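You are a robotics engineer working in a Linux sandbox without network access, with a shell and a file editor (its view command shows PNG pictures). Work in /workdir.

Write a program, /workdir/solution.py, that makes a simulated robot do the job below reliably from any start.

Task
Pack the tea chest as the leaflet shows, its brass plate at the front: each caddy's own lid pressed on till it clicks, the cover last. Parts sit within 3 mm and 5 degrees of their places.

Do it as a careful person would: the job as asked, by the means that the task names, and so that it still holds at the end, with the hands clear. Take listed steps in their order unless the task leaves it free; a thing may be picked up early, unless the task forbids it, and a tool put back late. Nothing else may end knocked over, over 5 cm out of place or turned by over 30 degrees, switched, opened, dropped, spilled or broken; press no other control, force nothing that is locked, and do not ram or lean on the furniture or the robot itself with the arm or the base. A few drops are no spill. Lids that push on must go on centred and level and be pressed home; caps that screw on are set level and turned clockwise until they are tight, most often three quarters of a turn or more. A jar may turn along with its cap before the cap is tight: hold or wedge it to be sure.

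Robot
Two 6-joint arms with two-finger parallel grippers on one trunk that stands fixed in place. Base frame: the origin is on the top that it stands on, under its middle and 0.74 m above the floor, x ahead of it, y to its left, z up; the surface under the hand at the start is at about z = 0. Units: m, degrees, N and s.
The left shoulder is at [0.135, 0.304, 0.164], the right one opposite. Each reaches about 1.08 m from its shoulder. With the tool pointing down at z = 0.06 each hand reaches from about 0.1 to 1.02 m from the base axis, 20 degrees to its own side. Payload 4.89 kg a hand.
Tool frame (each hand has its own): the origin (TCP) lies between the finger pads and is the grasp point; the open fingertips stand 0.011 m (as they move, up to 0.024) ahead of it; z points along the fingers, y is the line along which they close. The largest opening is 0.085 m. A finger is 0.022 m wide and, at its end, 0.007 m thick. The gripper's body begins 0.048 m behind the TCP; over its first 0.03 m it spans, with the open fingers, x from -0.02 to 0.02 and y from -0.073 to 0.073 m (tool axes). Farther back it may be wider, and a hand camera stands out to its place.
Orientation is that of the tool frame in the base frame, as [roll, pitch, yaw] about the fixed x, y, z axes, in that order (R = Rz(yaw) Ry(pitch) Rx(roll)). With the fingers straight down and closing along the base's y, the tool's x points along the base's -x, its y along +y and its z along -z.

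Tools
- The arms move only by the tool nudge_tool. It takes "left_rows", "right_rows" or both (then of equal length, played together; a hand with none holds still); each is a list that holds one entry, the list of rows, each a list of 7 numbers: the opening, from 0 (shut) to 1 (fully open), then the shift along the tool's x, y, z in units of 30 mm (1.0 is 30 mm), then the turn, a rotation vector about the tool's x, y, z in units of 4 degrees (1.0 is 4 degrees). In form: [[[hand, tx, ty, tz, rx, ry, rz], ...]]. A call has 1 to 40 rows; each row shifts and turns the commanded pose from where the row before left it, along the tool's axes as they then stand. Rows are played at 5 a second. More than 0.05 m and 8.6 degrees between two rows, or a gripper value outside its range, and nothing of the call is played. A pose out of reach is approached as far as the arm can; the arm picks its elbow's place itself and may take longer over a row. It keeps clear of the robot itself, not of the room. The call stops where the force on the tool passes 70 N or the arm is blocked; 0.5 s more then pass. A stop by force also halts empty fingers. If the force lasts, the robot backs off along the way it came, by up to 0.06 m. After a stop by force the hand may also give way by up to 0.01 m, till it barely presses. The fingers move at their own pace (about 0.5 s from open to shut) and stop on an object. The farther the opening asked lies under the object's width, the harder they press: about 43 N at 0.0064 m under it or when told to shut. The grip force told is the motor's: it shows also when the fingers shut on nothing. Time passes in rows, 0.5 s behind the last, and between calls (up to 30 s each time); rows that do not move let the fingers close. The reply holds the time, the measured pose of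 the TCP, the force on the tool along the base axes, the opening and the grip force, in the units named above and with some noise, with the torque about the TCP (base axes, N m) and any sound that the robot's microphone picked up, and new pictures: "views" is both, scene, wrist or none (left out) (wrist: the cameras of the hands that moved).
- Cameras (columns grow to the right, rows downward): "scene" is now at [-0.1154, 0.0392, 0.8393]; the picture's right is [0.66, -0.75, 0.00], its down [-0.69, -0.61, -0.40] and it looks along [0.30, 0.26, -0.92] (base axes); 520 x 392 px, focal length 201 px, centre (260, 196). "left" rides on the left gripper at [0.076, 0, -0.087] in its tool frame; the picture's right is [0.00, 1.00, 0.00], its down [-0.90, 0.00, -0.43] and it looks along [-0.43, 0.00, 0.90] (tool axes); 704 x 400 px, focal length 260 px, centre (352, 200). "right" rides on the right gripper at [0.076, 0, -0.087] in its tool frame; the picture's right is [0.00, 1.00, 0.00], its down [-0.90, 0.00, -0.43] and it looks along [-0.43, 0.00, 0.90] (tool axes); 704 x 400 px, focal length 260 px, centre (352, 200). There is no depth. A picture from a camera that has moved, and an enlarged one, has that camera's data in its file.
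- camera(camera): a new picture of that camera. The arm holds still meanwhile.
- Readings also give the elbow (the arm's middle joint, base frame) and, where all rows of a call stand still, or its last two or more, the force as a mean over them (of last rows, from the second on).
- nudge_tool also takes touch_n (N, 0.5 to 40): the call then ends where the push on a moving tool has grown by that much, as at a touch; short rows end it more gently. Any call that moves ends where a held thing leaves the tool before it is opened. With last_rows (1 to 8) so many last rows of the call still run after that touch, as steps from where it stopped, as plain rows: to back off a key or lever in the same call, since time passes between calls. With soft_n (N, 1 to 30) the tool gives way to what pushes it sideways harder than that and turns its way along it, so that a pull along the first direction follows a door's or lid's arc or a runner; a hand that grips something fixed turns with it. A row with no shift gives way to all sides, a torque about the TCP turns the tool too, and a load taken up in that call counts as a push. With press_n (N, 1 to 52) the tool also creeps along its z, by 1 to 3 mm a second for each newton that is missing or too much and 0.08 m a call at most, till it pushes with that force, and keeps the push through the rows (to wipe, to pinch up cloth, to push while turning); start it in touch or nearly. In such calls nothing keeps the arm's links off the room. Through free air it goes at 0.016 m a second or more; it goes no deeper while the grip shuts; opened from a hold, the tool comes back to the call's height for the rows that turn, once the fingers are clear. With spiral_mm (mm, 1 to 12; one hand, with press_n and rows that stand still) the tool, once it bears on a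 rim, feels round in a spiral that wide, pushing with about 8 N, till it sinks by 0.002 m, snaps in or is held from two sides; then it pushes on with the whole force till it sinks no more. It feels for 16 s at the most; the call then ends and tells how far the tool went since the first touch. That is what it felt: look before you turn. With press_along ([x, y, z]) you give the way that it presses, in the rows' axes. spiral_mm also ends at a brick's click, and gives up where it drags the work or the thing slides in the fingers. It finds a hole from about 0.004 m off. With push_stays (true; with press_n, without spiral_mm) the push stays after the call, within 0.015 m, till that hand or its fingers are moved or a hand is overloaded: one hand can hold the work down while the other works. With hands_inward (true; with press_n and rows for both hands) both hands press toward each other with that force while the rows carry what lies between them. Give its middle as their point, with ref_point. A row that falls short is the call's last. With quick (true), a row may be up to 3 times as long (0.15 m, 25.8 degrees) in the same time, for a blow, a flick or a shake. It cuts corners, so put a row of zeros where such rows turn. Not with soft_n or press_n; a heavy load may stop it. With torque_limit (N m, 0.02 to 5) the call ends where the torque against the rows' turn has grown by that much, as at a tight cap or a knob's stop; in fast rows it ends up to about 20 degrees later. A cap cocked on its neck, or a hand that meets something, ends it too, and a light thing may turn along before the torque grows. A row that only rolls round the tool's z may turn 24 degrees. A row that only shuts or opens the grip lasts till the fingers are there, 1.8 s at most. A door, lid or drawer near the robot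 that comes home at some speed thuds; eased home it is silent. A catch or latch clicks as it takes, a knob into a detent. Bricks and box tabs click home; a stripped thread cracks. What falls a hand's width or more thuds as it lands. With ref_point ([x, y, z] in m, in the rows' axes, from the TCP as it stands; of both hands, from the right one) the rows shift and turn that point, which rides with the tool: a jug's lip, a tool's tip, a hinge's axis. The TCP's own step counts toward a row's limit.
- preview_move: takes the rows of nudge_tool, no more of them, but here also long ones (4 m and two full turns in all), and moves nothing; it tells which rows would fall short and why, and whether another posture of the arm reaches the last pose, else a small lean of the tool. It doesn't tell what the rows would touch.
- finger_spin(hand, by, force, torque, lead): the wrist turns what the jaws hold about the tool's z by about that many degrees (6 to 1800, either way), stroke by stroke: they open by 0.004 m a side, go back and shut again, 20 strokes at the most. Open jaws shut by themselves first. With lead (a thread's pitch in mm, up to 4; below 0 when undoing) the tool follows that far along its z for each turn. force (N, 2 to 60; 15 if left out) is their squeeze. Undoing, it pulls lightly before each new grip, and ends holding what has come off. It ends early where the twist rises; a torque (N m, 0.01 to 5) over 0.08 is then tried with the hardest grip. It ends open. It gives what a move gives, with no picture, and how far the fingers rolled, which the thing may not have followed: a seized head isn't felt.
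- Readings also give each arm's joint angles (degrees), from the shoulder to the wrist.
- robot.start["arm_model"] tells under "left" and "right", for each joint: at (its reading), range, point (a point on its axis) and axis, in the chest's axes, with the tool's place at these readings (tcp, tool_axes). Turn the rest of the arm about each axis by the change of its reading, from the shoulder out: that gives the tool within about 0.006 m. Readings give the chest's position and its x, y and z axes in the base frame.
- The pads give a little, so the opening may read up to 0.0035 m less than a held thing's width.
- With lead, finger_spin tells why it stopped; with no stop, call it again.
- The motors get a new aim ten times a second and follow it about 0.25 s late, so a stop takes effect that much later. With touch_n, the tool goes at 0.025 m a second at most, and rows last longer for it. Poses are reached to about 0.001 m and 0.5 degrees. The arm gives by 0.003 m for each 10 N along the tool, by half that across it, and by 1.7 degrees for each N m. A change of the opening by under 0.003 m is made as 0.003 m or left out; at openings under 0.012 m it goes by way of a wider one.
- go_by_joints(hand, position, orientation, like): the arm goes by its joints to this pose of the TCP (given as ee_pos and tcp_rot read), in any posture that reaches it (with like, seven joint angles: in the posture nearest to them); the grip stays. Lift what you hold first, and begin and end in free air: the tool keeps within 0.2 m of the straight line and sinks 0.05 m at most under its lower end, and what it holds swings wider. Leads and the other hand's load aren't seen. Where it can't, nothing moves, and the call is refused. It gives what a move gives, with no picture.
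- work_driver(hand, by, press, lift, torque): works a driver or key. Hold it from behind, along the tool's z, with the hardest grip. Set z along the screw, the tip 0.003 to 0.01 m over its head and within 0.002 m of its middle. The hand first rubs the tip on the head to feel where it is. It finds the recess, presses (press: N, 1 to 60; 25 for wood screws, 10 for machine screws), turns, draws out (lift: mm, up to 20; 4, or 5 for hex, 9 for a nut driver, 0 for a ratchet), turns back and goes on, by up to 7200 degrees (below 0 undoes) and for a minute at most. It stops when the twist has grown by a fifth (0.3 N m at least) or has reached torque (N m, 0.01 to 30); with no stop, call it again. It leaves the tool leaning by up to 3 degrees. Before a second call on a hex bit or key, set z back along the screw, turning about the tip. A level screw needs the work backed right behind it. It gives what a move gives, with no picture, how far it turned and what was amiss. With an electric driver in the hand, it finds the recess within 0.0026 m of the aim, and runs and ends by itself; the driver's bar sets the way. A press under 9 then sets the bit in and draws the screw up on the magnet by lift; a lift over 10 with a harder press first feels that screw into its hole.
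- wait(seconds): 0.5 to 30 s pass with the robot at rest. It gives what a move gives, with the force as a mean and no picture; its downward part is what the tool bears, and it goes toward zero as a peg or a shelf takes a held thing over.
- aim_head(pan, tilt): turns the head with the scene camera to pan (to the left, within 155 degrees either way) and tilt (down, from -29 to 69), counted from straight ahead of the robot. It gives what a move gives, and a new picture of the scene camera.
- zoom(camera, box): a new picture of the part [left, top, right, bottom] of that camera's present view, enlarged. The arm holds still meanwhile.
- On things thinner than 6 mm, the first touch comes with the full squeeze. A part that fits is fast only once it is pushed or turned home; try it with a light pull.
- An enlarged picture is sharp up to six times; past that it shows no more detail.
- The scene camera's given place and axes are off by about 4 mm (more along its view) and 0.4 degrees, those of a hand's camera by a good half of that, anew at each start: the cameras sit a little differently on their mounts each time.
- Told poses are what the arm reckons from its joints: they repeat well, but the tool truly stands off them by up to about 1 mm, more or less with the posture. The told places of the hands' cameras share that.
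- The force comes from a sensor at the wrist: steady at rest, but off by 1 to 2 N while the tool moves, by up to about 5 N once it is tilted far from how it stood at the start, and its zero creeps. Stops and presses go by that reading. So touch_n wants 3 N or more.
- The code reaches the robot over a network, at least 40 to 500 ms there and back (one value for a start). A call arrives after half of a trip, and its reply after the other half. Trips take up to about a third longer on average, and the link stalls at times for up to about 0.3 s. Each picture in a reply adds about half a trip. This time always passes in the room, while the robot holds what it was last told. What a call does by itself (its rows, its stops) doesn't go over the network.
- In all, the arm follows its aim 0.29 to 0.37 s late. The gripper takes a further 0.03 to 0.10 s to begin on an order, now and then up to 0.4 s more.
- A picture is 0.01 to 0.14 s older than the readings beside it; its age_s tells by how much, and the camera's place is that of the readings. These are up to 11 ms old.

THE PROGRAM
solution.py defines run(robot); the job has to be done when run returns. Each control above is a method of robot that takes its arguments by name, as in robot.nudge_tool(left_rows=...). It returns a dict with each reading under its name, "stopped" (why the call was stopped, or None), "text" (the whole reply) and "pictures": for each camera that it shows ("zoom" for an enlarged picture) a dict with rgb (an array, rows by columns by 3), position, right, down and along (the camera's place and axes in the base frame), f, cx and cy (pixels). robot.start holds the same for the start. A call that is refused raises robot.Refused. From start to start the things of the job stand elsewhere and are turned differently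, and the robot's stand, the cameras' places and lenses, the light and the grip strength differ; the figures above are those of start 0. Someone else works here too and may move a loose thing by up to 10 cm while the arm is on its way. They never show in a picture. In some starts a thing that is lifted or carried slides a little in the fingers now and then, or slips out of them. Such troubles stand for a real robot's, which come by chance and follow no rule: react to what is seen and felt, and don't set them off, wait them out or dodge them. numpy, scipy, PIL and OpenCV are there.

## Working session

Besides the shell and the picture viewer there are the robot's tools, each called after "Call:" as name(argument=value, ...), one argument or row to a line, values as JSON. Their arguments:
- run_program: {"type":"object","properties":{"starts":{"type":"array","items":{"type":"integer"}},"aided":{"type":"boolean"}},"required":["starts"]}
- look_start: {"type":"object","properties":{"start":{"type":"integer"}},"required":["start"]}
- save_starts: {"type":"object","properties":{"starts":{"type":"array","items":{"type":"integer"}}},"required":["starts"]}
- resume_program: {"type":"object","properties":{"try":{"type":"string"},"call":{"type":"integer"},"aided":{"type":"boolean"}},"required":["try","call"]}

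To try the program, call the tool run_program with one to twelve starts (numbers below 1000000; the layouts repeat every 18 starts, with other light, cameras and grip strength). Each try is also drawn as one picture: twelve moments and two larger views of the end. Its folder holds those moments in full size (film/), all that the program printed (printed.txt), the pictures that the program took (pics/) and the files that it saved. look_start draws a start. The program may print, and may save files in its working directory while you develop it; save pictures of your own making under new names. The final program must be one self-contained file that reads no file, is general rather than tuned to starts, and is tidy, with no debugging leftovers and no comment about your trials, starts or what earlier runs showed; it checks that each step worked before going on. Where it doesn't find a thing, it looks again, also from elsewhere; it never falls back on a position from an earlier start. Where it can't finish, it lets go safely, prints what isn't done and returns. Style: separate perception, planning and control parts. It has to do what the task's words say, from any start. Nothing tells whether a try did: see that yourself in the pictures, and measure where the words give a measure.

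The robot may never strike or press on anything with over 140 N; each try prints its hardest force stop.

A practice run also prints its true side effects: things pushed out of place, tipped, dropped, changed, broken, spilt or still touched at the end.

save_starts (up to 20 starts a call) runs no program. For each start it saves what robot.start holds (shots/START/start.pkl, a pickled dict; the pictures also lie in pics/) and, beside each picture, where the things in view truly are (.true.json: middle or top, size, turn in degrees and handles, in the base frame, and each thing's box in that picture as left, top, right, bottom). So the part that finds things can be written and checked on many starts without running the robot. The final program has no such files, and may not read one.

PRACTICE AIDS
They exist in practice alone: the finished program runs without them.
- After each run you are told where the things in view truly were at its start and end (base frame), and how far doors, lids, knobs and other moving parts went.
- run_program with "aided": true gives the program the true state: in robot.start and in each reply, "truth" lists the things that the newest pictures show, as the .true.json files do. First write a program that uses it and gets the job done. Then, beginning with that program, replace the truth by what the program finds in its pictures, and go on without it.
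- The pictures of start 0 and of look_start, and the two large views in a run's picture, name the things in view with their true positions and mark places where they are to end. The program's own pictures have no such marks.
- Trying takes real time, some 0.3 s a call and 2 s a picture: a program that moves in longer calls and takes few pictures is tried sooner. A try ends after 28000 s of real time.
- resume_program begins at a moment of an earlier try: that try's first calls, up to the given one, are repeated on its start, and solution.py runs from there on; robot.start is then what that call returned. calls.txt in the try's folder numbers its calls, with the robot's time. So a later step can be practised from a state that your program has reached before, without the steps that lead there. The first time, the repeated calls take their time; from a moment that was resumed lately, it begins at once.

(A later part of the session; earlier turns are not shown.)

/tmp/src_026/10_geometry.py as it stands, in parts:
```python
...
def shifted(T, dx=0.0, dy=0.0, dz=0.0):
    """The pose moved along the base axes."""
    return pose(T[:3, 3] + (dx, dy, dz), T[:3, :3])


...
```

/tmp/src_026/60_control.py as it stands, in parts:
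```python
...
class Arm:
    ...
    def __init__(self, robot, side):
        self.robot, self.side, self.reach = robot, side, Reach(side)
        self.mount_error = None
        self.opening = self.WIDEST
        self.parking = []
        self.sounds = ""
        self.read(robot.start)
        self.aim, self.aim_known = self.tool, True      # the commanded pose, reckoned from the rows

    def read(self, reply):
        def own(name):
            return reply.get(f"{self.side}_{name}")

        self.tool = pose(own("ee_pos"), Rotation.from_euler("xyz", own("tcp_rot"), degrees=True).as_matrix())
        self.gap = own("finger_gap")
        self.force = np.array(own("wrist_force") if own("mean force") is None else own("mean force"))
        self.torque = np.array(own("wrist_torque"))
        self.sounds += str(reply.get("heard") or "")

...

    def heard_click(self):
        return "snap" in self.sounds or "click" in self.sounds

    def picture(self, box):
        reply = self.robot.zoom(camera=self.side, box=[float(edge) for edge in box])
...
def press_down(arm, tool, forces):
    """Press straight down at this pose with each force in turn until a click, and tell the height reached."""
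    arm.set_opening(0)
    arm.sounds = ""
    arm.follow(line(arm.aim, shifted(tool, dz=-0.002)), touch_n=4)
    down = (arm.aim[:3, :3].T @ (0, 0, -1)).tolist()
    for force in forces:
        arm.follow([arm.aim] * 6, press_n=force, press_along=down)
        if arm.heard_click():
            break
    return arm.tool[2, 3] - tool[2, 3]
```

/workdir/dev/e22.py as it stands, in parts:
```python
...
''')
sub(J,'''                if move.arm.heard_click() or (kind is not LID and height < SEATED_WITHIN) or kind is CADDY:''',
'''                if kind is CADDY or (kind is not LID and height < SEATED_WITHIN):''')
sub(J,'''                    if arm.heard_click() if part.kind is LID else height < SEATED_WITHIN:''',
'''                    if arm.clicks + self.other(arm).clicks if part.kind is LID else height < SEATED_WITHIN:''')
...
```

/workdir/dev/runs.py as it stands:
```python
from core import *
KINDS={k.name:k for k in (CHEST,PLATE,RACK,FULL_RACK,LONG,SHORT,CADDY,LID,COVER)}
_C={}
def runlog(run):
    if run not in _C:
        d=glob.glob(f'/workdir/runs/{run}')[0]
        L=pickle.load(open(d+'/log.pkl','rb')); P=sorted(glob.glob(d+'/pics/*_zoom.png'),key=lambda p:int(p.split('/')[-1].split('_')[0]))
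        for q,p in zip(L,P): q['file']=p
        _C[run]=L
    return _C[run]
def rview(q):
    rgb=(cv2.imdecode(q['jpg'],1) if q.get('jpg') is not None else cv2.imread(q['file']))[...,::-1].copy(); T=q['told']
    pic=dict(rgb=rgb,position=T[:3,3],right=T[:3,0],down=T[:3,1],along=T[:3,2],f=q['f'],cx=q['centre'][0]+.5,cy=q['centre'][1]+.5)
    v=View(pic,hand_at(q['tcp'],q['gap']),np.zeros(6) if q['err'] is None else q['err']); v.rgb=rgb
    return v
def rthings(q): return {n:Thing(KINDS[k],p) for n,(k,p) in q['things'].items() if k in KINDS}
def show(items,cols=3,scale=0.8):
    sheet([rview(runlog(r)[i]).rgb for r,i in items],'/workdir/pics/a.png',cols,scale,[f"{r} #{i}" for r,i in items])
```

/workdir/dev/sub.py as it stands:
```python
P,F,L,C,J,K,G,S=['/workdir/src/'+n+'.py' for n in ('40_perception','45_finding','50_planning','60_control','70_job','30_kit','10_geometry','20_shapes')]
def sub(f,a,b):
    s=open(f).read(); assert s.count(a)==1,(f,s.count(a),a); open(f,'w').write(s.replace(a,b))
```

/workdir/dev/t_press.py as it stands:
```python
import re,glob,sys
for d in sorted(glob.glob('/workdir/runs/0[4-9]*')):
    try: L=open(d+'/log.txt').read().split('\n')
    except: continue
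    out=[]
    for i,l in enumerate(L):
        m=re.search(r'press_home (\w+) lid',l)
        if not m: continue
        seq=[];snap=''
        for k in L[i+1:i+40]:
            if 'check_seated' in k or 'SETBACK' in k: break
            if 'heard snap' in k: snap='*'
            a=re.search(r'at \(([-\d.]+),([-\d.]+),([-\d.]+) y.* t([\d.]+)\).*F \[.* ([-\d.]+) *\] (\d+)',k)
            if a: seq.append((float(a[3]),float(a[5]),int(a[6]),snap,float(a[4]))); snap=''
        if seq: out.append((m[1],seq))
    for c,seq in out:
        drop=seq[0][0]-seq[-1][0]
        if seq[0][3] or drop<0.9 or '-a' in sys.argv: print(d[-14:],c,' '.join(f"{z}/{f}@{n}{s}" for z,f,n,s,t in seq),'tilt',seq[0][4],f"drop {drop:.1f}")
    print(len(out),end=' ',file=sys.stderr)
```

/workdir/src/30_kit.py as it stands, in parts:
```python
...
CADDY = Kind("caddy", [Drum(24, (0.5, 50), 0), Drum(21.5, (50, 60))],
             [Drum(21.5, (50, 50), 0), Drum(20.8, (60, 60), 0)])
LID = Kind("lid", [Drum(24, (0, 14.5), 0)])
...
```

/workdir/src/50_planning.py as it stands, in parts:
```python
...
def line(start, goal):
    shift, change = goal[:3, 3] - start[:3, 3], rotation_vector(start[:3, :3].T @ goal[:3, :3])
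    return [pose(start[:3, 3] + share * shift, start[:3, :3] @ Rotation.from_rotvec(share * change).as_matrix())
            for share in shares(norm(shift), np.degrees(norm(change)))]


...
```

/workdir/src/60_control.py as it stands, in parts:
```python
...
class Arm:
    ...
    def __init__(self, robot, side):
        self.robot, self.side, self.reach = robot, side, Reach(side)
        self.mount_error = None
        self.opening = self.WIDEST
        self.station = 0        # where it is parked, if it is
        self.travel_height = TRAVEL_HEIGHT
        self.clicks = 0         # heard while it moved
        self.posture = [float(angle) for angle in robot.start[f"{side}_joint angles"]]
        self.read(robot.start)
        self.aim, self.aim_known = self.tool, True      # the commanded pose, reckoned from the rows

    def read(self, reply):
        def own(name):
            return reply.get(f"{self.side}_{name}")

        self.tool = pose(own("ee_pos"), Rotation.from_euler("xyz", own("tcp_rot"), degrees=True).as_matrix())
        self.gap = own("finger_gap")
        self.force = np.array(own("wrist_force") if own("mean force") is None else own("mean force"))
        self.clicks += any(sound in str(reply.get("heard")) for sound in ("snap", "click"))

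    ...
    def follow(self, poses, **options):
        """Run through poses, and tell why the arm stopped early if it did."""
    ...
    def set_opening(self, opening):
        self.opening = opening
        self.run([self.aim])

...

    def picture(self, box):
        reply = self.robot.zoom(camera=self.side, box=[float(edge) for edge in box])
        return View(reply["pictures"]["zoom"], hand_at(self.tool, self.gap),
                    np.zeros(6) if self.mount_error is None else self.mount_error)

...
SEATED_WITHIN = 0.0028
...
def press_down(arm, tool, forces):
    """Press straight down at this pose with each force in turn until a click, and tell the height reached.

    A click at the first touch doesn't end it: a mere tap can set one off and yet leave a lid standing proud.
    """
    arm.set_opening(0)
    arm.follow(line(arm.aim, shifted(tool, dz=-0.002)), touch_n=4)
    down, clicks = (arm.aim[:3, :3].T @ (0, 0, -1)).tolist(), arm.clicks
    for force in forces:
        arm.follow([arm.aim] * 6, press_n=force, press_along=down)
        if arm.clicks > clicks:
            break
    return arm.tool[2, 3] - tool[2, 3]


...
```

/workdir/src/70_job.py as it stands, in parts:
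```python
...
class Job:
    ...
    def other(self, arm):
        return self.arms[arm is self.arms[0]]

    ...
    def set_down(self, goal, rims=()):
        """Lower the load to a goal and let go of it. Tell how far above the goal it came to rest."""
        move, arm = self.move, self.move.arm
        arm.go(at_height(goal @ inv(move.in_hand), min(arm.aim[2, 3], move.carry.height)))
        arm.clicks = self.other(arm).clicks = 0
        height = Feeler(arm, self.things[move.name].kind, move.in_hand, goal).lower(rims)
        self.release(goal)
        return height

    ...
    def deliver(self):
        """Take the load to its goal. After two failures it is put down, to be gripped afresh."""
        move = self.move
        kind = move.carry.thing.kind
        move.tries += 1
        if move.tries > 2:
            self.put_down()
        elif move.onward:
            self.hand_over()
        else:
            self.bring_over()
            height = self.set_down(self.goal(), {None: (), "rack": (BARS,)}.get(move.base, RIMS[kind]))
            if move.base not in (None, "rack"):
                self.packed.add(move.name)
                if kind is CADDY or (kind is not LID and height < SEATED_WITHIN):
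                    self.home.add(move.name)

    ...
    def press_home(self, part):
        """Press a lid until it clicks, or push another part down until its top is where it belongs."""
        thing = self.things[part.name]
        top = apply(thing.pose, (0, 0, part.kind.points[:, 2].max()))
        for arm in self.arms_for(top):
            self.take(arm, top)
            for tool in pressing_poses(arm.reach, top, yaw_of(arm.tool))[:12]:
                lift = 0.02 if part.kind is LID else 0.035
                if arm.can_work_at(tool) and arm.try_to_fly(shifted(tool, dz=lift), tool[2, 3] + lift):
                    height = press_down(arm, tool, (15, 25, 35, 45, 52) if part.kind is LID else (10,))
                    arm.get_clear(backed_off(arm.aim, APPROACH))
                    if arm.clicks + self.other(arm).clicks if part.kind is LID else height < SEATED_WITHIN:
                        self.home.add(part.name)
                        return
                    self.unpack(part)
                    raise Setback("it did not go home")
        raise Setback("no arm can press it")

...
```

```bash
cd /workdir; python3 dev/t_press.py -a 2>/dev/null | grep "061_" | cut -c1-170; echo; awk '/install green lid/{f=1} /install red lid/{f=0} f' runs/061_start1014/log.txt | grep -v "picture#\|preview\|fit#" | cut -c1-165 | sed 's/stopped stopped in row 1 (.* hand): the force on the tool changed by as much as was asked; the commanded pose now l/touch/; s/  */ /g' | tail -22
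```

```text
/061_start1014 green 98.0/1.7@4* 97.8/13.6@15 97.6/23.8@25 97.7/33.8@35 97.4/43.4@45 97.4/50.6@52 tilt 0.1 drop 0.6
/061_start1014 red 98.0/1.2@4 96.9/13.5@15* tilt 0.0 drop 1.1
/061_start1014 yellow 97.9/1.0@7 97.7/13.6@15 96.5/22.5@25* tilt 0.1 drop 1.4
/061_start1014 blue 97.9/2.0@10 97.5/13.4@15 96.4/23.1@25* tilt 0.0 drop 1.5
/061_start1014 white 97.7/11.0@14 97.5/14.4@15 96.5/22.8@25* tilt 0.4 drop 1.2
/061_start1014 black 97.9/1.5@4 96.6/12.5@15* tilt 0.0 drop 1.3
/061_start1019 green 98.3/1.7@4 97.9/12.8@15 96.7/22.1@25* tilt 0.2 drop 1.6
/061_start1019 red 98.2/1.5@4 96.8/12.6@15* tilt 0.1 drop 1.4
/061_start1019 yellow 98.1/1.5@7 97.0/12.3@15* tilt 0.1 drop 1.1
/061_start1019 blue 98.0/1.5@10 97.5/12.5@15 96.7/23.1@25* tilt 0.2 drop 1.3
/061_start1019 white 98.0/11.9@14 97.9/14.5@15 96.8/22.8@25* tilt 0.3 drop 1.2
/061_start1019 black 98.3/2.0@4 98.0/13.1@15 96.7/22.6@25* tilt 0.2 drop 1.6
s/061_start114 green 97.9/1.4@4 97.6/13.4@15 97.3/23.4@25 96.2/32.9@35* tilt 0.2 drop 1.7
s/061_start114 red 97.9/1.5@4 96.5/12.8@15* tilt 0.1 drop 1.4
s/061_start114 yellow 97.8/1.5@7 96.6/12.5@15* tilt 0.4 drop 1.2
s/061_start114 blue 97.8/1.5@10 96.4/12.7@15* tilt 0.1 drop 1.4
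s/061_start114 white 97.6/9.1@14 96.5/13.8@15* tilt 0.3 drop 1.1
s/061_start114 black 97.7/1.4@4 97.3/13.2@15 96.4/22.7@25* tilt 0.1 drop 1.3
ns/061_start76 green 98.1/1.6@4 97.8/13.3@15 96.6/22.7@25* tilt 0.2 drop 1.5
ns/061_start76 red 98.2/2.4@4 97.8/13.5@15 96.8/22.4@25* tilt 0.3 drop 1.4
ns/061_start76 yellow 98.3/1.8@7 96.9/12.8@15* tilt 0.1 drop 1.4
ns/061_start76 blue 98.3/2.7@10 97.9/12.9@15 96.8/23.0@25* tilt 0.2 drop 1.5
ns/061_start76 white 97.8/10.4@14 97.7/14.1@15 97.5/23.4@25 96.5/33.0@35* tilt 0.2 drop 1.3
ns/061_start76 black 98.3/1.9@4 97.8/13.4@15 96.6/22.5@25* tilt 0.1 drop 1.7

[493 807s] set_down 
[495 811s] at (313.5,43.6,99.6 y44.7 t0.1) aim [313.6 43.7 99.1] F [ 0.4 -0.5 -0.1]
[496 813s] at (313.5,43.7,91.7 y44.7 t0.1) aim [313.6 43.7 91.1] F [ 0.3 -0.6 -0.1]
[497 814s] at (313.3,43.5,90.8 y44.7 t0.2) aim [313.6 43.7 89.9] F [ 0.2 -0.5 0. ]
[498 816s] at (313.6,43.5,89.3 y44.7 t0.1) aim [313.6 43.7 88.7] F [ 0.6 -0.5 0.1]
[499 817s] at (313.7,43.6,88.3 y44.7 t0.2) aim [313.6 43.7 87.5] F [ 0.3 -0.4 0. ]
[500 819s] at (313.6,43.5,82.8 y44.7 t0.2) aim [313.6 43.7 82.1] F [ 0.2 -0.3 0.8] 5
[501 820s] at (313.7,43.5,82.8 y44.7 t0.2) aim [313.6 43.7 80.8] F [-0. -0.2 2.8]
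[502 822s] at (314.1,43.1,82.6 y44.6 t0.1) aim [313.6 43.7 78.8] F [-0.5 0.3 7.8]
[505 826s] => set_down 1.5
[505 826s] press_home green lid
[510 832s] touchi heard snap gap 0.0 0.0852
[510 832s] at (313.9,41.9,98.0 y44.6 t0.1) aim [313.3 42. 93.8] F [-0.1 -0.5 1.7] 4
[511 834s] at (313.8,41.6,97.8 y44.7 t0.2) aim [313.9 41.9 98. ] F [-0.1 0.7 13.6] 15 [0.001745328365898309, -0.0017453257076118806, 0.9999969538288955]
[512 836s] at (314.3,41.4,97.6 y44.6 t0.2) aim [313.8 41.6 97.8] F [-1.9 1.4 23.8] 25 [0.001745328365898309, -0.0017453257076118806, 0.9999969538288955]
[513 838s] at (314.7,40.8,97.7 y44.7 t0.4) aim [314.3 41.4 97.6] F [-3.1 1.9 33.8] 35 [0.001745328365898309, -0.0017453257076118806, 0.9999969538288955]
[514 840s] at (315.3,40.3,97.4 y44.6 t0.4) aim [314.7 40.8 97.7] F [-3.1 2.9 43.4] 45 [0.001745328365898309, -0.0017453257076118806, 0.9999969538288955]
[515 842s] at (315.7,39.8,97.4 y44.6 t0.7) aim [315.3 40.3 97.4] F [-3.8 3.4 50.6] 52 [0.001745328365898309, -0.0017453257076118806, 0.9999969538288955]
[516 844s] at (313.1,42.0,121.8 y44.6 t0.2) aim [315.2 40. 142.4] F [-0.2 -0.3 -0.2]
[516 844s] check_seated green lid
[516 844s] miss_from_seat green lid
[519 846s] => miss_from_seat 1.4
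```

```bash
cd /workdir/dev; cp backup/src_057/60_control.py /tmp/c57.py; cat > e23.py <<'E'
from sub import *
sub(C,'''        self.clicks = 0         # heard while it moved
''','''        self.sounds = ""
''')
sub(C,'''        self.clicks += any(sound in str(reply.get("heard")) for sound in ("snap", "click"))''','''        self.sounds += str(reply.get("heard") or "")''')
sub(C,'''    def picture(self, box):''','''    def heard_click(self):
        return "snap" in self.sounds or "click" in self.sounds

    def picture(self, box):''')
sub(C,'''    A click at the first touch doesn't end it: a mere tap can set one off and yet leave a lid standing proud.
    """
    arm.set_opening(0)
    arm.follow(line(arm.aim, shifted(tool, dz=-0.002)), touch_n=4)
    down, clicks = (arm.aim[:3, :3].T @ (0, 0, -1)).tolist(), arm.clicks
''','''    The fingertips creep into touch, for a tap could latch a lid before it is right down.
    """
    arm.set_opening(0)
    arm.sounds = ""
    creep = [shifted(tool, dz=height) for height in np.linspace(0.005, -0.002, 15)]
    arm.follow(line(arm.aim, creep[0]) + creep, touch_n=4)
    down = (arm.aim[:3, :3].T @ (0, 0, -1)).tolist()
''')
sub(C,'''        if arm.clicks > clicks:
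''','''        if arm.heard_click():
''')
sub(J,'''        arm.clicks = self.other(arm).clicks = 0
''','''        arm.sounds = ""
''')
sub(J,'''                if kind is CADDY or (kind is not LID and height < SEATED_WITHIN):''',
'''                if move.arm.heard_click() or (kind is not LID and height < SEATED_WITHIN) or kind is CADDY:''')
sub(J,'''                    if arm.clicks + self.other(arm).clicks if part.kind is LID else height < SEATED_WITHIN:''',
'''                    if arm.heard_click() if part.kind is LID else height < SEATED_WITHIN:''')
E
python3 e23.py; cd ..; diff /tmp/c57.py src/60_control.py; awk '/install red lid/{f=1} /install yellow lid/{f=0} f' runs/061_start76/log.txt | grep -v "picture#\|preview\|\] examine\|\] grasp\|\] plan\|SETBACK install" | cut -c1-135 | sed 's/  */ /g; s/aim \[[^]]*\]//' | awk '!($3~/^fit#/ && $4=="fit_held" && $3==p){print} {p=$3}' | head -90
```

```text
32d31
<         self.torque = np.array(own("wrist_torque"))
275c274,277
<     """Press straight down at this pose with each force in turn until a click, and tell the height reached."""
---
>     """Press straight down at this pose with each force in turn until a click, and tell the height reached.
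> 
>     The fingertips creep into touch, for a tap could latch a lid before it is right down.
>     """
278c280,281
<     arm.follow(line(arm.aim, shifted(tool, dz=-0.002)), touch_n=4)
---
>     creep = [shifted(tool, dz=height) for height in np.linspace(0.005, -0.002, 15)]
>     arm.follow(line(arm.aim, creep[0]) + creep, touch_n=4)
[401 484s] install red lid
[404 486s] fit#55 refit lid 0.96 (367.1,-165.8,0.0 y-0.0 t0.0) moved[ 0. -1.2 0. ] 
[405 486s] -> left pick (367.1,-165.8,23.7 y-0.0 t0.0) drop (314.8,-15.0,81.5 y44.5 t0.0) w 0.048 open 0.064 righting 0 red caddy
[407 489s] fit#56 refit lid 0.89 (367.1,-165.6,0.0 y-0.0 t0.0) moved[-0. 0.2 0. ] 
[409 492s] at (367.0,-166.0,68.5 y0.2 t0.1)  F [0.8 0.2 0.9] 6
[410 494s] at (367.6,-165.8,23.1 y0.2 t0.1)  F [ 1.1 -0.4 1.2] 6
[411 496s] mislay red lid
[413 498s] SETBACK grasp the fingers did not close on it
[414 499s] install red lid
[414 499s] locate red lid 
[423 507s] ANYHOW lid 0.2 round [ 367. -166. 7.] s0.86 at [ 280.3 -154.4 7.3] tilt 180 
[432 527s] ANYHOW lid 0.05 round [ 280. -154. 7.] s0.95 at [ 280.8 -154.4 6.7] tilt 177 
[476 562s] -> left pick (281.7,-154.6,23.2 y60.0 t3.2) drop (320.0,15.2,216.3 y123.5 t67.5) w 0.048 open 0.064 righting 0 None
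[476 562s] -> right pick (320.0,-20.3,211.4 y90.0 t67.5) drop (288.7,-178.0,25.4 y-15.0 t45.0) w 0.048 open 0.064 righting 0 None
[478 567s] fit#64 refit lid 0.95 (280.7,-154.2,13.9 y-0.0 t3.2) moved[-0.5 0.3 0. ] 
[480 570s] at (283.2,-154.5,67.5 y60.0 t3.3)  F [1.2 0.2 0.6] 6
[481 572s] at (281.4,-153.6,22.6 y60.0 t3.3)  F [1.4 0.3 0.6] 6
[482 574s] gap 0.048
[482 574s] hand_over
[485 579s] fit#65 fit_held lid 0.79 (320.9,6.0,214.8 y89.9 t67.4) moved[ 0.7 -0.7 1.7] 
[489 592s] at (320.5,-21.8,212.4 y89.9 t67.3)  F [-1.1 1.7 3.3] 6
[494 601s] bring_over
[498 608s] fit#66 fit_held lid 0.51 (315.4,-184.9,226.7 y-15.2 t0.3) moved[ 1.4 -0. -1.3] 
[498 608s] set_down 
[500 612s] at (287.9,-179.2,36.4 y-15.1 t45.2)  F [-0.8 0.4 0.4]
[501 613s] at (287.8,-179.2,30.4 y-15.1 t45.2)  F [-1.4 0.3 1.3] 5
[502 614s] at (288.5,-179.5,28.9 y-15.2 t45.3)  F [-0.1 -0.2 5.5]
[504 617s] => set_down -0.7
[507 620s] fit#67 refit lid 0.94 (279.9,-176.2,0.0 y-15.0 t0.0) moved[-0.1 -0.5 0. ] 
[508 620s] -> right pick (279.9,-176.2,23.7 y-15.0 t0.0) drop (314.8,-15.0,81.5 y44.5 t0.0) w 0.048 open 0.064 righting 0 red caddy
[510 622s] fit#68 refit lid 0.95 (279.8,-176.2,0.0 y-15.0 t0.0) moved[-0.1 -0. 0. ] 
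[512 626s] at (279.7,-176.2,68.4 y-14.9 t0.1)  F [-1. -0.7 1. ] 6
[513 628s] at (280.1,-176.6,23.8 y-14.9 t0.1)  F [-1.2 -0.5 1.1] 6
[514 630s] gap 0.0476
[514 630s] bring_over
[518 633s] fit#69 fit_held lid 0.97 (340.3,10.7,99.2 y44.3 t0.2) moved[ 0.6 1.5 -0. ] 
[518 633s] fit#69 refit caddy 0.96 (314.6,-13.7,7.8 y-0.5 t0.0) moved[-0.2 1.3 0. ] 
[518 633s] set_down 
[520 636s] at (314.0,-15.2,99.6 y44.3 t0.2)  F [-0.7 -0.7 0.7]
[521 637s] at (314.3,-15.1,92.3 y44.3 t0.2)  F [-0.7 -0.5 1.1]
[522 638s] at (314.5,-15.0,92.2 y44.3 t0.1)  F [-1.4 -1.1 5.8]
[523 640s] at (314.1,-15.4,92.2 y44.3 t0.2)  F [0. 0.2 5.2]
[524 641s] at (313.9,-14.4,92.3 y44.3 t0.3)  F [ 0.1 -2.3 6.4]
[525 642s] at (314.6,-15.5,92.1 y44.3 t0.1)  F [-1.9 0. 6. ]
[526 644s] at (315.1,-14.3,92.0 y44.3 t0.3)  F [-0.9 -2.1 6. ]
[527 645s] at (313.6,-14.7,92.1 y44.3 t0.2)  F [ 1.4 -0.5 5.6]
[528 646s] at (314.2,-15.9,92.2 y44.3 t0.1)  F [-0.5 0.3 5.7]
[529 647s] at (314.9,-14.2,92.2 y44.3 t0.3)  F [-0.6 -2.9 5.5]
[530 648s] at (315.6,-14.9,92.3 y44.3 t0.1)  F [-1.5 -0.5 5.9]
[530 648s] SETBACK set_down it caught on a rim
[531 649s] install red lid
[531 649s] bring_over
[534 650s] fit#70 fit_held lid 0.95 (339.7,11.9,99.6 y44.3 t0.2) moved[-0.1 -0. 0. ] 
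[534 650s] fit#70 refit caddy 0.94 (314.8,-13.2,7.8 y-0.5 t0.0) moved[0.2 0.5 0. ] 
[534 650s] set_down 
[536 653s] at (314.6,-14.7,99.6 y44.3 t0.2)  F [-0.4 -0.7 0.6]
[537 654s] at (314.4,-14.6,92.2 y44.3 t0.1)  F [-0.4 -0.7 1.4]
[538 656s] at (314.4,-14.6,92.2 y44.3 t0.2)  F [-1. -1.3 5.6]
[539 657s] at (314.5,-14.5,92.2 y44.3 t0.2)  F [-1. -1.2 6.1]
[540 658s] at (315.1,-15.1,92.1 y44.3 t0.2)  F [-3. 0.1 6.2]
[541 660s] at (314.5,-13.8,92.0 y44.3 t0.3)  F [ 0.3 -3. 6.2]
[542 661s] at (315.3,-14.0,92.0 y44.3 t0.2)  F [-1.8 -1.7 6.2]
[543 662s] at (315.2,-15.2,92.3 y44.3 t0.0)  F [-1. 0.9 5.7]
[544 663s] at (313.8,-15.0,92.0 y44.3 t0.2)  F [ 0.8 -1.4 5.7]
[545 664s] at (316.0,-14.1,92.3 y44.3 t0.2)  F [-1.5 -1.3 6.3]
[546 666s] at (315.6,-13.3,92.3 y44.3 t0.2)  F [ 0.8 -1.8 6.1]
[546 666s] SETBACK set_down it caught on a rim
[547 667s] install red lid
[547 667s] put_down
[548 669s] set_down 
[550 672s] at (279.0,-177.0,31.6 y-14.8 t0.1)  F [-0. -0.1 1. ]
[551 673s] at (278.8,-176.8,25.0 y-14.9 t0.1)  F [-0.3 -0.8 0.9] 5
[552 674s] at (278.9,-176.8,24.5 y-14.9 t0.1)  F [-1.5 -0.8 6. ]
[555 677s] => set_down 0.5
[555 677s] mislay red lid
[555 677s] locate red lid 
[564 686s] ANYHOW lid 0.2 round [ 280. -176. 7.] s0.55 at [ 278.4 -176.8 7.3] tilt 180 
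[573 705s] ANYHOW lid 0.05 round [ 278. -177. 7.] s0.93 at [ 279. -176. 7.6] tilt 180 
[614 731s] -> right pick (279.0,-176.0,24.1 y61.3 t0.0) drop (320.0,-15.2,216.3 y-56.5 t67.5) w 0.048 open 0.064 righting 0 None
[614 731s] -> left pick (320.0,20.3,211.4 y-90.0 t67.5) drop (288.7,-178.0,25.4 y-15.0 t45.0) w 0.048 open 0.064 righting 0 None
[616 735s] fit#78 refit lid 0.95 (278.8,-175.6,14.8 y61.3 t0.0) moved[-0.1 0.4 0. ] 
[618 738s] at (278.3,-176.0,69.0 y61.3 t0.0)  F [-0.3 -0.6 1.5] 6
[619 740s] at (278.7,-175.9,24.0 y61.3 t0.0)  F [-1. -0.7 0.3] 6
[620 742s] gap 0.048
[620 742s] hand_over
[623 749s] fit#79 fit_held lid 0.72 (320.4,-6.4,213.6 y-56.5 t67.4) moved[0.5 0.4 1. ] 
[626 759s] at (321.0,21.5,211.7 y-90.0 t67.5)  F [ 0.6 -0.1 0.1] 6
[631 766s] bring_over
[637 775s] fit#80 fit_held lid 0.53 (313.5,-184.0,231.0 y-75.2 t0.2) moved[ 0.2 0.8 -0. ] 
[637 775s] set_down 
```

```bash
cd /workdir; sed -n 153,250p src/46_fallen.py; cd dev; cat > t_x.py <<'E'
from runs import *
L=runlog('061_start76')
print([(i,q['call']) for i,q in enumerate(L) if 414<=q['call']<=432 or 564<q['call']<=573])
show([('061_start76',i) for i,q in enumerate(L) if 423<q['call']<=432 or 564<q['call']<=573],3,0.7)
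E
python3 t_x.py
```

```text
def fit_freely(views, thing, others):
    """The thing fitted to pictures from several sides, free to shift and to turn any way."""
    angle = np.degrees(2 * MM / thing.kind.radius)
    roll, spin = angle * (2 if thing.kind in DIVIDERS else 1), 0 if thing.kind in ROUND else angle
    return fit(views, thing, looseness(1.5, 1.5, 1.5, angle, roll, spin), others, thing.pose @ pose(thing.kind.middle))


def fit_level(views, thing, others):
    """The thing fitted as lying on one of its sides, or None if it is tilted too far for that."""
    axes = thing.pose[:3, :3]
    if thing.kind in ROUND:
        axes = axes @ turn("z", np.degrees(np.arctan2(axes[2, 1], axes[2, 0])))
    steepest = np.argmax(np.abs(axes[2]))
    if abs(axes[2, steepest]) < 0.95:
        return None
    righting, _ = Rotation.align_vectors([(0, 0, np.sign(axes[2, steepest]))], [axes[:, steepest]])
    guess = thing.at(pose(thing.middle, righting.as_matrix() @ axes) @ pose(-thing.kind.middle))
    foot = guess.points[:, 2].min()
    on_table = foot < 0.003
    guess = guess.at(shifted(guess.pose, dz=-foot * on_table))
    spin = 0 if thing.kind in ROUND and steepest == 2 else np.degrees(1.5 * MM / thing.kind.radius)
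    return fit(views, guess, looseness(2, 2, 0 if on_table else 2, yaw=spin), others, pose(guess.middle))


SLOT_SPOTS = {LONG: list(product((-0.029, 0.029), np.arange(0.026, 0.042, 0.003))),
              SHORT: list(product((0,), np.arange(0.004, 0.02, 0.003)))}


def turned_over(thing):
    middle = pose(thing.kind.middle)
    return thing.at(thing.pose @ middle @ pose(axes=turn("y", 180)) @ inv(middle))


def shows_top(view, thing, others):
    """How plainly a picture shows what marks a thing's top from its foot, from 0 to 1."""
    way = unit(apply(inv(thing.pose), view.eye) - thing.kind.middle)

    def lightness(points):
        return np.sort(np.nan_to_num(tints(view, thing, points, others)[:, 2]))

    if thing.kind in DIVIDERS:
        marks = [[tints(view, thing, [(0.002 * np.sign(way[0]), y + aside, z)], others) for aside in (0, -0.006, 0.006)]
                 for y, z in SLOT_SPOTS[thing.kind]]
        contrasts = [min(norm(slot - left), norm(slot - right)) for slot, left, right in marks
                     if len(slot) and len(left) and len(right)]
        return min(np.sum(contrasts) / len(marks) / 0.08, 1)
    if thing.kind is CADDY and way[2] > 0.4:
        return float(grain(view, thing, 0.058) > 0.055)
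    if thing.kind is LID and way[2] < -0.4:
        wall, floor = lightness(ring(0.0205, 0, 48)), lightness(ring(0.006, 0, 12))
        return float(len(floor) > 0 and np.median(floor) - wall[:12].mean() > 0.1)
    return 0.0


def has_paint(views, thing, paint):
    """Whether no other paint explains a caddy's or a lid's tint better, whichever way up it is."""
    either_way = thing, turned_over(thing)
    seen = np.vstack([tints(view, way, PAINTED_SPOTS[thing.kind]) for view in views for way in either_way])
    return len(seen) > 0 and tint_misfits(np.median(seen, axis=0), [paint, *PAINTS.values()], 0.5).argmin() == 0


def shows_wood(views, divider, known):
    """Whether a good part of a divider's face is in sight, and looks like its wood on the whole."""
    ys = np.linspace(-0.93, 0.93, 12) * divider.kind.points[:, 1].max()
    faces = apply(divider.pose, list(product((-0.002, 0.002), ys, (0.006, 0.022, 0.038))))
    wooden = [is_painted(view, view.colours(faces), PALE_WOOD)[view.shows(faces, [divider, *known])]
              for view in views if not edge_on(view.eye, divider)]
    return max(map(np.sum, wooden), default=0) > 0.2 * len(faces) and np.concatenate(wooden).mean() > 0.6


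def find_anyhow(views, lost, paint, radius, known):
    """A thing near where it was, in whatever attitude, from pictures taken from several sides; or None."""
    maps = [EdgeMap(view, paint, known) for view in views]

    def is_possible(thing):
        distances = distance_to(known, thing.points)
        return (distances.min() > -play_under(thing.kind) and np.percentile(distances, 70) > 0.0025
                and thing.points[:, 2].min() > -0.003
                and (thing.kind not in ROUND or has_paint(views, thing, paint))
                and (thing.kind not in DIVIDERS or shows_wood(views, thing, known)))

    def merit(thing):
        overlaps = [edges.overlap(thing.kind, thing.middle[None], thing.pose[None, :3, :3], 1.7) for edges in maps]
        tells = [shows_top(view, thing, known) - shows_top(view, turned_over(thing), known) for view in views]
        return (thing.support + np.mean(overlaps) + 0.15 * np.mean(tells)
                + 0.06 * thing.lies_level + 0.03 * thing.pose[2, 2])

    guesses = [lost, *islice(rough_poses(maps, lost.kind, lost.middle, radius, known), 12)]
    if lost.kind in TOP_FIGURES:
        guesses += [thing for view in views for thing in find_all(view, lost.kind, known)[:3]
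                    if apart(thing.pose, lost.pose) < radius]
    fitted = [fitting(views, way, known) for guess in guesses for way in (guess, turned_over(guess))
              for fitting in (fit_freely, fit_level)]
    best = max(filter(is_possible, filter(None, fitted)), key=merit, default=None)
    return replace(lost, pose=best.pose, support=best.support) if best and merit(best) > 1.0 else None
[(57, 417), (58, 420), (59, 423), (60, 426), (61, 429), (62, 432), (74, 567), (75, 570), (76, 573)]
```

View /workdir/pics/a.png

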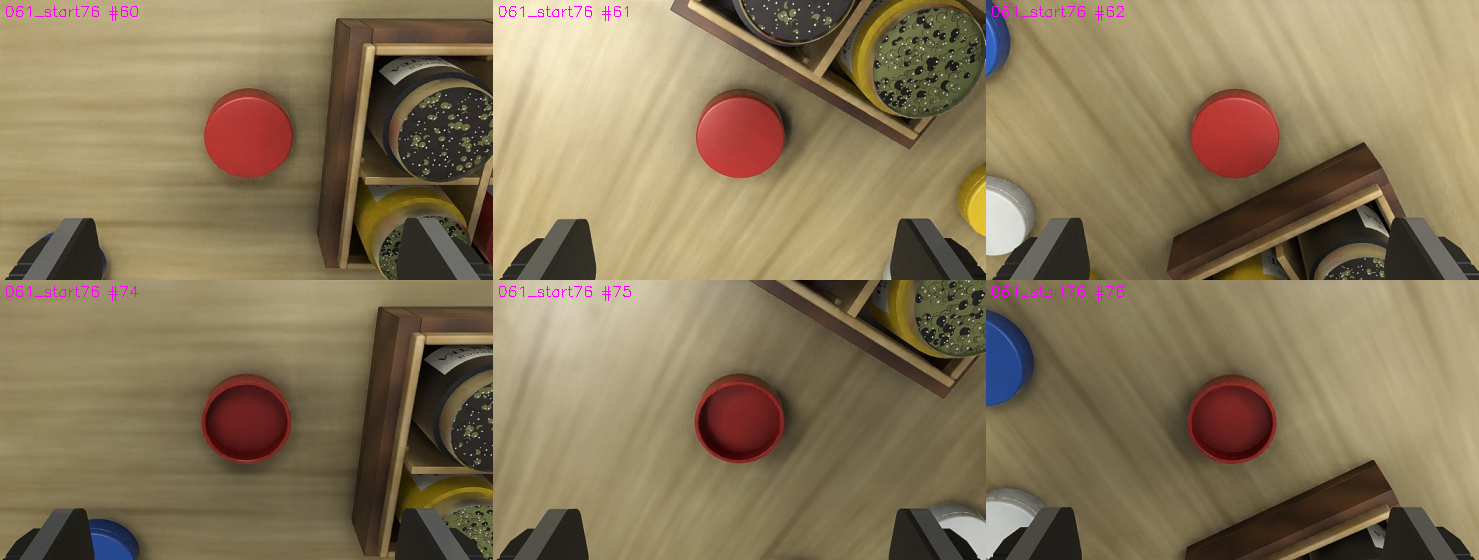

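```bash
cd /workdir; cat src/46_fallen.py | cut -c1-200
```

```text
# ---------------------------------------------------------------- perception: things in any attitude

SLANTS = 24     # a picture's edges are sorted by so many directions of their normals


def slant_of(normals):
    """The number of an image direction, which is given as a complex number."""
    return np.rint(np.angle(normals) * SLANTS / (2 * np.pi)).astype(int) % SLANTS


class EdgeMap:
    """The sharp edges in a picture that border on a paint and belong to no known thing."""

    def __init__(self, view, paint, known):
        self.view = view
        slope = view.contrast[0] + 1j * view.contrast[1]
        power, doubled = (np.abs(slope) ** 2).mean(axis=-1), (slope ** 2).mean(axis=-1)
        self.normals = np.exp(0.5j * np.angle(gaussian_filter(doubled, 1)))
        pixels = np.moveaxis(np.indices(power.shape)[::-1], 0, -1)
        across = np.stack([self.normals.real, self.normals.imag], axis=-1)
        crest = power >= np.maximum(*[sample(power, pixels + side * across)[..., 0] for side in (-1, 1)])
        sharp = power > 1.3 * gaussian_filter(power, 2.5) + 1.5 * FAINT_EDGE ** 2
        straight = np.abs(gaussian_filter(doubled, 2.5)) > 0.6 * gaussian_filter(power, 2.5)
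        painted = {side: is_painted(view, sample(view.image, pixels + 2.5 * side * across), paint) for side in (-1, 1)}
        inward = [np.where(crest & sharp & straight & painted[side], slant_of(side * self.normals), np.nan)
                  for side in (-1, 1)]
        explained = self.outlines_of(known)
        self.distances = np.array([
            distance_from((np.abs(wrap(np.array(inward) - slant, SLANTS)) <= 1).any(axis=0)
                          & (distance_from(np.abs(wrap(explained - slant, SLANTS / 2)) <= 2) > 2.5))
            for slant in range(SLANTS)])

    def outlines_of(self, things):
        """The slant of these things' outlines, at the pixels where they run."""
        slants = np.full(self.normals.shape, np.nan)
        for thing in things:
            outline = Outline(self.view, thing, [other for other in things if other is not thing], 0)
            if len(outline.points):
                slants[self.cells(outline.pixels)] = slant_of(outline.normals @ (1, 1j))
        return slants

    def cells(self, pixels):
        """Rows and columns."""
        return tuple(np.moveaxis(np.clip(np.rint(pixels), 0, self.view.size - 1).astype(int), -1, 0)[::-1])

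    def planes(self, points):
        """The normals of the planes through the eye in which the edges seen at these points lie."""
        normals = self.normals[self.cells(self.view.project(points))] * self.on_edge(points)
        along = np.column_stack([-normals.imag, normals.real, 0 * normals.real]) @ self.view.pose[:3, :3].T
        return unit(np.cross(points - self.view.eye, along))

    def on_edge(self, points):
        pixels = self.view.project(points)
        return self.view.holds(pixels) & (self.distances.min(axis=0) <= 1)[self.cells(pixels)]

    def overlap(self, kind, middles, axes, blur):
        """For each of many poses, the share of a kind's outline that lies on edges."""
        camera = self.view.pose
        axes, middles = camera[:3, :3].T @ axes, apply(inv(camera), middles)
        ways, points, directions = outline_table(kind)
        nearest = np.argmin(np.einsum("ni,nij->nj", middles, axes) @ ways.T, axis=1)
        points, directions = [column[nearest] @ axes.transpose(0, 2, 1) for column in (points, directions)]
        rays = (points + middles[:, None]) / (points[..., 2:] + middles[:, None, 2:])
        normals = (directions - directions[..., 2:] * rays) @ (1j, -1, 0)
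        pixels = rays[..., :2] * self.view.f + self.view.centre
        nearness = 1 / (1 + (self.distances[(slant_of(normals), *self.cells(pixels))] / blur) ** 2)
        return np.mean(np.minimum(np.abs(normals), 1) * np.where(self.view.holds(pixels), nearness, 0.25), axis=1)


@lru_cache
def outline_table(kind):
    """Ways toward an eye, and for each some points of the outline, counted from the middle, with
    the direction in which it runs clockwise there."""
    ways, table = unit(np.random.default_rng(0).standard_normal((300, 3))), []
    for eye in kind.middle + 0.3 * ways:
        points, directions, inward, _ = kind.outline(eye)
        sense = np.sign((np.cross(directions, inward) * (points - eye)).sum(axis=1, keepdims=True))
        kept = np.linspace(0, len(points) - 1, 30).astype(int)
        table.append(np.array([points - kind.middle, sense * directions])[:, kept])
    return ways, *np.swapaxes(table, 0, 1)


def edges_in_space(maps, spot, radius, chance):
    """Points near a spot, with their directions, where all pictures that frame them agree on an edge."""
    points = chance.uniform((-radius, -radius, 0), (radius, radius, 0.12), (1500000, 3)) + (*spot[:2], 0)
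    for edge_map in maps:
        points = points[edge_map.on_edge(points) | ~edge_map.view.frames(points)]
    points = points[np.sum([edge_map.view.frames(points) for edge_map in maps], axis=0) > 1]
    _, spreads, directions = np.linalg.svd(np.stack([edge_map.planes(points) for edge_map in maps], axis=1))
    agreed = (spreads[:, 1] > 0.1) & (spreads[:, 2:] < 0.1).all(axis=1)
    return points[agreed], directions[agreed, 2]


def clearance_near(spot, known):
    """A quick function that tells how far points lie from the table and the known things."""
    cell, corner, size = 3 * MM, np.r_[spot[:2] - 0.3, -0.018], np.array([200, 200, 50])
    points = corner + cell * np.indices(size).reshape(3, -1).T
    grid = points[:, 2].copy()
    for thing in known:
        near = norm(points - thing.middle, axis=1) < thing.kind.radius + 0.01
        grid[near] = np.minimum(grid[near], distance_to([thing], points[near]))
    return lambda asked: grid[np.ravel_multi_index(np.rint((asked - corner) / cell).astype(int).T, size, "clip").T]


def axes_along(directions, chance):
    """Axes whose x runs along each direction, rolled at random."""
    sideways = unit(np.cross(directions, chance.standard_normal(directions.shape)))
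    return np.stack([directions, sideways, np.cross(directions, sideways)], axis=-1)


def play_under(kind):
    """How deep a kind may seem to lie in known things: the cover pushes aside what it falls on."""
    return 0.007 if kind is COVER else 0.003


def rough_poses(maps, kind, spot, radius, known):
    """Poses near a spot in which a kind rests on something with its outline on edges, the likeliest first."""
    chance = np.random.default_rng(0)
    anchors, bearings = edges_in_space(maps, spot, radius + kind.radius, chance)
    if not len(anchors):
        return
    clearance = clearance_near(spot, known)
    hull = kind.points[::1 + len(kind.points) // 60] - kind.middle

    def scores(middles, axes, blur):
        gaps = clearance(middles[:, None] + hull @ axes.transpose(0, 2, 1)).min(axis=1)
        return (np.mean([edge_map.overlap(kind, middles, axes, blur) for edge_map in maps], axis=0)
                - 20 * np.clip(np.abs(gaps) - 0.003, 0, 0.015))

    points, directions = [column.reshape(-1, 3) for column in outline_table(kind)[1:]]
    there, own = chance.integers(len(anchors), size=80000), chance.integers(len(points), size=80000)
    axes = axes_along(bearings[there], chance) @ axes_along(directions[own], chance).transpose(0, 2, 1)
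    middles = anchors[there] - np.einsum("nij,nj->ni", axes, points[own])
    ranked = np.argsort(-scores(middles, axes, 4))[:4000]
    best = ranked[np.unique(np.rint(middles[ranked] / (7 * MM)), axis=0, return_index=True)[1]]
    best = ranked[np.isin(ranked, best)][:700]
    middles, axes = middles[best], axes[best]
    for width in np.geomspace(4, 0.7, 70):
        shifts, turns = width * MM * chance.standard_normal((2, *middles.shape))
        tried = middles + 0.5 * shifts, Rotation.from_rotvec(0.7 * turns / kind.radius).as_matrix() @ axes
        better = scores(*tried, 1 + width) > scores(middles, axes, 1 + width)
        middles[better], axes[better] = tried[0][better], tried[1][better]
    taken = []
    for index in np.argsort(-scores(middles, axes, 1.7)):
        thing = Thing(kind, pose(middles[index], axes[index]) @ pose(-kind.middle))
        fresh = all(distance_to([other], thing.points).max() > 0.006 for other in taken)
        if fresh and room(thing, known) > -play_under(kind) - 0.001:
            taken.append(thing)
            yield thing


def fit_freely(views, thing, others):
    """The thing fitted to pictures from several sides, free to shift and to turn any way."""
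    angle = np.degrees(2 * MM / thing.kind.radius)
    roll, spin = angle * (2 if thing.kind in DIVIDERS else 1), 0 if thing.kind in ROUND else angle
    return fit(views, thing, looseness(1.5, 1.5, 1.5, angle, roll, spin), others, thing.pose @ pose(thing.kind.middle))


def fit_level(views, thing, others):
    """The thing fitted as lying on one of its sides, or None if it is tilted too far for that."""
    axes = thing.pose[:3, :3]
    if thing.kind in ROUND:
        axes = axes @ turn("z", np.degrees(np.arctan2(axes[2, 1], axes[2, 0])))
    steepest = np.argmax(np.abs(axes[2]))
    if abs(axes[2, steepest]) < 0.95:
        return None
    righting, _ = Rotation.align_vectors([(0, 0, np.sign(axes[2, steepest]))], [axes[:, steepest]])
    guess = thing.at(pose(thing.middle, righting.as_matrix() @ axes) @ pose(-thing.kind.middle))
    foot = guess.points[:, 2].min()
    on_table = foot < 0.003
    guess = guess.at(shifted(guess.pose, dz=-foot * on_table))
    spin = 0 if thing.kind in ROUND and steepest == 2 else np.degrees(1.5 * MM / thing.kind.radius)
    return fit(views, guess, looseness(2, 2, 0 if on_table else 2, yaw=spin), others, pose(guess.middle))


SLOT_SPOTS = {LONG: list(product((-0.029, 0.029), np.arange(0.026, 0.042, 0.003))),
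              SHORT: list(product((0,), np.arange(0.004, 0.02, 0.003)))}


def turned_over(thing):
    middle = pose(thing.kind.middle)
    return thing.at(thing.pose @ middle @ pose(axes=turn("y", 180)) @ inv(middle))


def shows_top(view, thing, others):
    """How plainly a picture shows what marks a thing's top from its foot, from 0 to 1."""
    way = unit(apply(inv(thing.pose), view.eye) - thing.kind.middle)

    def lightness(points):
        return np.sort(np.nan_to_num(tints(view, thing, points, others)[:, 2]))

    if thing.kind in DIVIDERS:
        marks = [[tints(view, thing, [(0.002 * np.sign(way[0]), y + aside, z)], others) for aside in (0, -0.006, 0.006)]
                 for y, z in SLOT_SPOTS[thing.kind]]
        contrasts = [min(norm(slot - left), norm(slot - right)) for slot, left, right in marks
                     if len(slot) and len(left) and len(right)]
        return min(np.sum(contrasts) / len(marks) / 0.08, 1)
    if thing.kind is CADDY and way[2] > 0.4:
        return float(grain(view, thing, 0.058) > 0.055)
    if thing.kind is LID and way[2] < -0.4:
        wall, floor = lightness(ring(0.0205, 0, 48)), lightness(ring(0.006, 0, 12))
        return float(len(floor) > 0 and np.median(floor) - wall[:12].mean() > 0.1)
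    return 0.0


def has_paint(views, thing, paint):
    """Whether no other paint explains a caddy's or a lid's tint better, whichever way up it is."""
    either_way = thing, turned_over(thing)
    seen = np.vstack([tints(view, way, PAINTED_SPOTS[thing.kind]) for view in views for way in either_way])
    return len(seen) > 0 and tint_misfits(np.median(seen, axis=0), [paint, *PAINTS.values()], 0.5).argmin() == 0


def shows_wood(views, divider, known):
    """Whether a good part of a divider's face is in sight, and looks like its wood on the whole."""
    ys = np.linspace(-0.93, 0.93, 12) * divider.kind.points[:, 1].max()
    faces = apply(divider.pose, list(product((-0.002, 0.002), ys, (0.006, 0.022, 0.038))))
    wooden = [is_painted(view, view.colours(faces), PALE_WOOD)[view.shows(faces, [divider, *known])]
              for view in views if not edge_on(view.eye, divider)]
    return max(map(np.sum, wooden), default=0) > 0.2 * len(faces) and np.concatenate(wooden).mean() > 0.6


def find_anyhow(views, lost, paint, radius, known):
    """A thing near where it was, in whatever attitude, from pictures taken from several sides; or None."""
    maps = [EdgeMap(view, paint, known) for view in views]

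    def is_possible(thing):
        distances = distance_to(known, thing.points)
        return (distances.min() > -play_under(thing.kind) and np.percentile(distances, 70) > 0.0025
                and thing.points[:, 2].min() > -0.003
                and (thing.kind not in ROUND or has_paint(views, thing, paint))
                and (thing.kind not in DIVIDERS or shows_wood(views, thing, known)))

    def merit(thing):
        overlaps = [edges.overlap(thing.kind, thing.middle[None], thing.pose[None, :3, :3], 1.7) for edges in maps]
        tells = [shows_top(view, thing, known) - shows_top(view, turned_over(thing), known) for view in views]
        return (thing.support + np.mean(overlaps) + 0.15 * np.mean(tells)
                + 0.06 * thing.lies_level + 0.03 * thing.pose[2, 2])

    guesses = [lost, *islice(rough_poses(maps, lost.kind, lost.middle, radius, known), 12)]
    if lost.kind in TOP_FIGURES:
        guesses += [thing for view in views for thing in find_all(view, lost.kind, known)[:3]
                    if apart(thing.pose, lost.pose) < radius]
    fitted = [fitting(views, way, known) for guess in guesses for way in (guess, turned_over(guess))
              for fitting in (fit_freely, fit_level)]
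    best = max(filter(is_possible, filter(None, fitted)), key=merit, default=None)
    return replace(lost, pose=best.pose, support=best.support) if best and merit(best) > 1.0 else None
```

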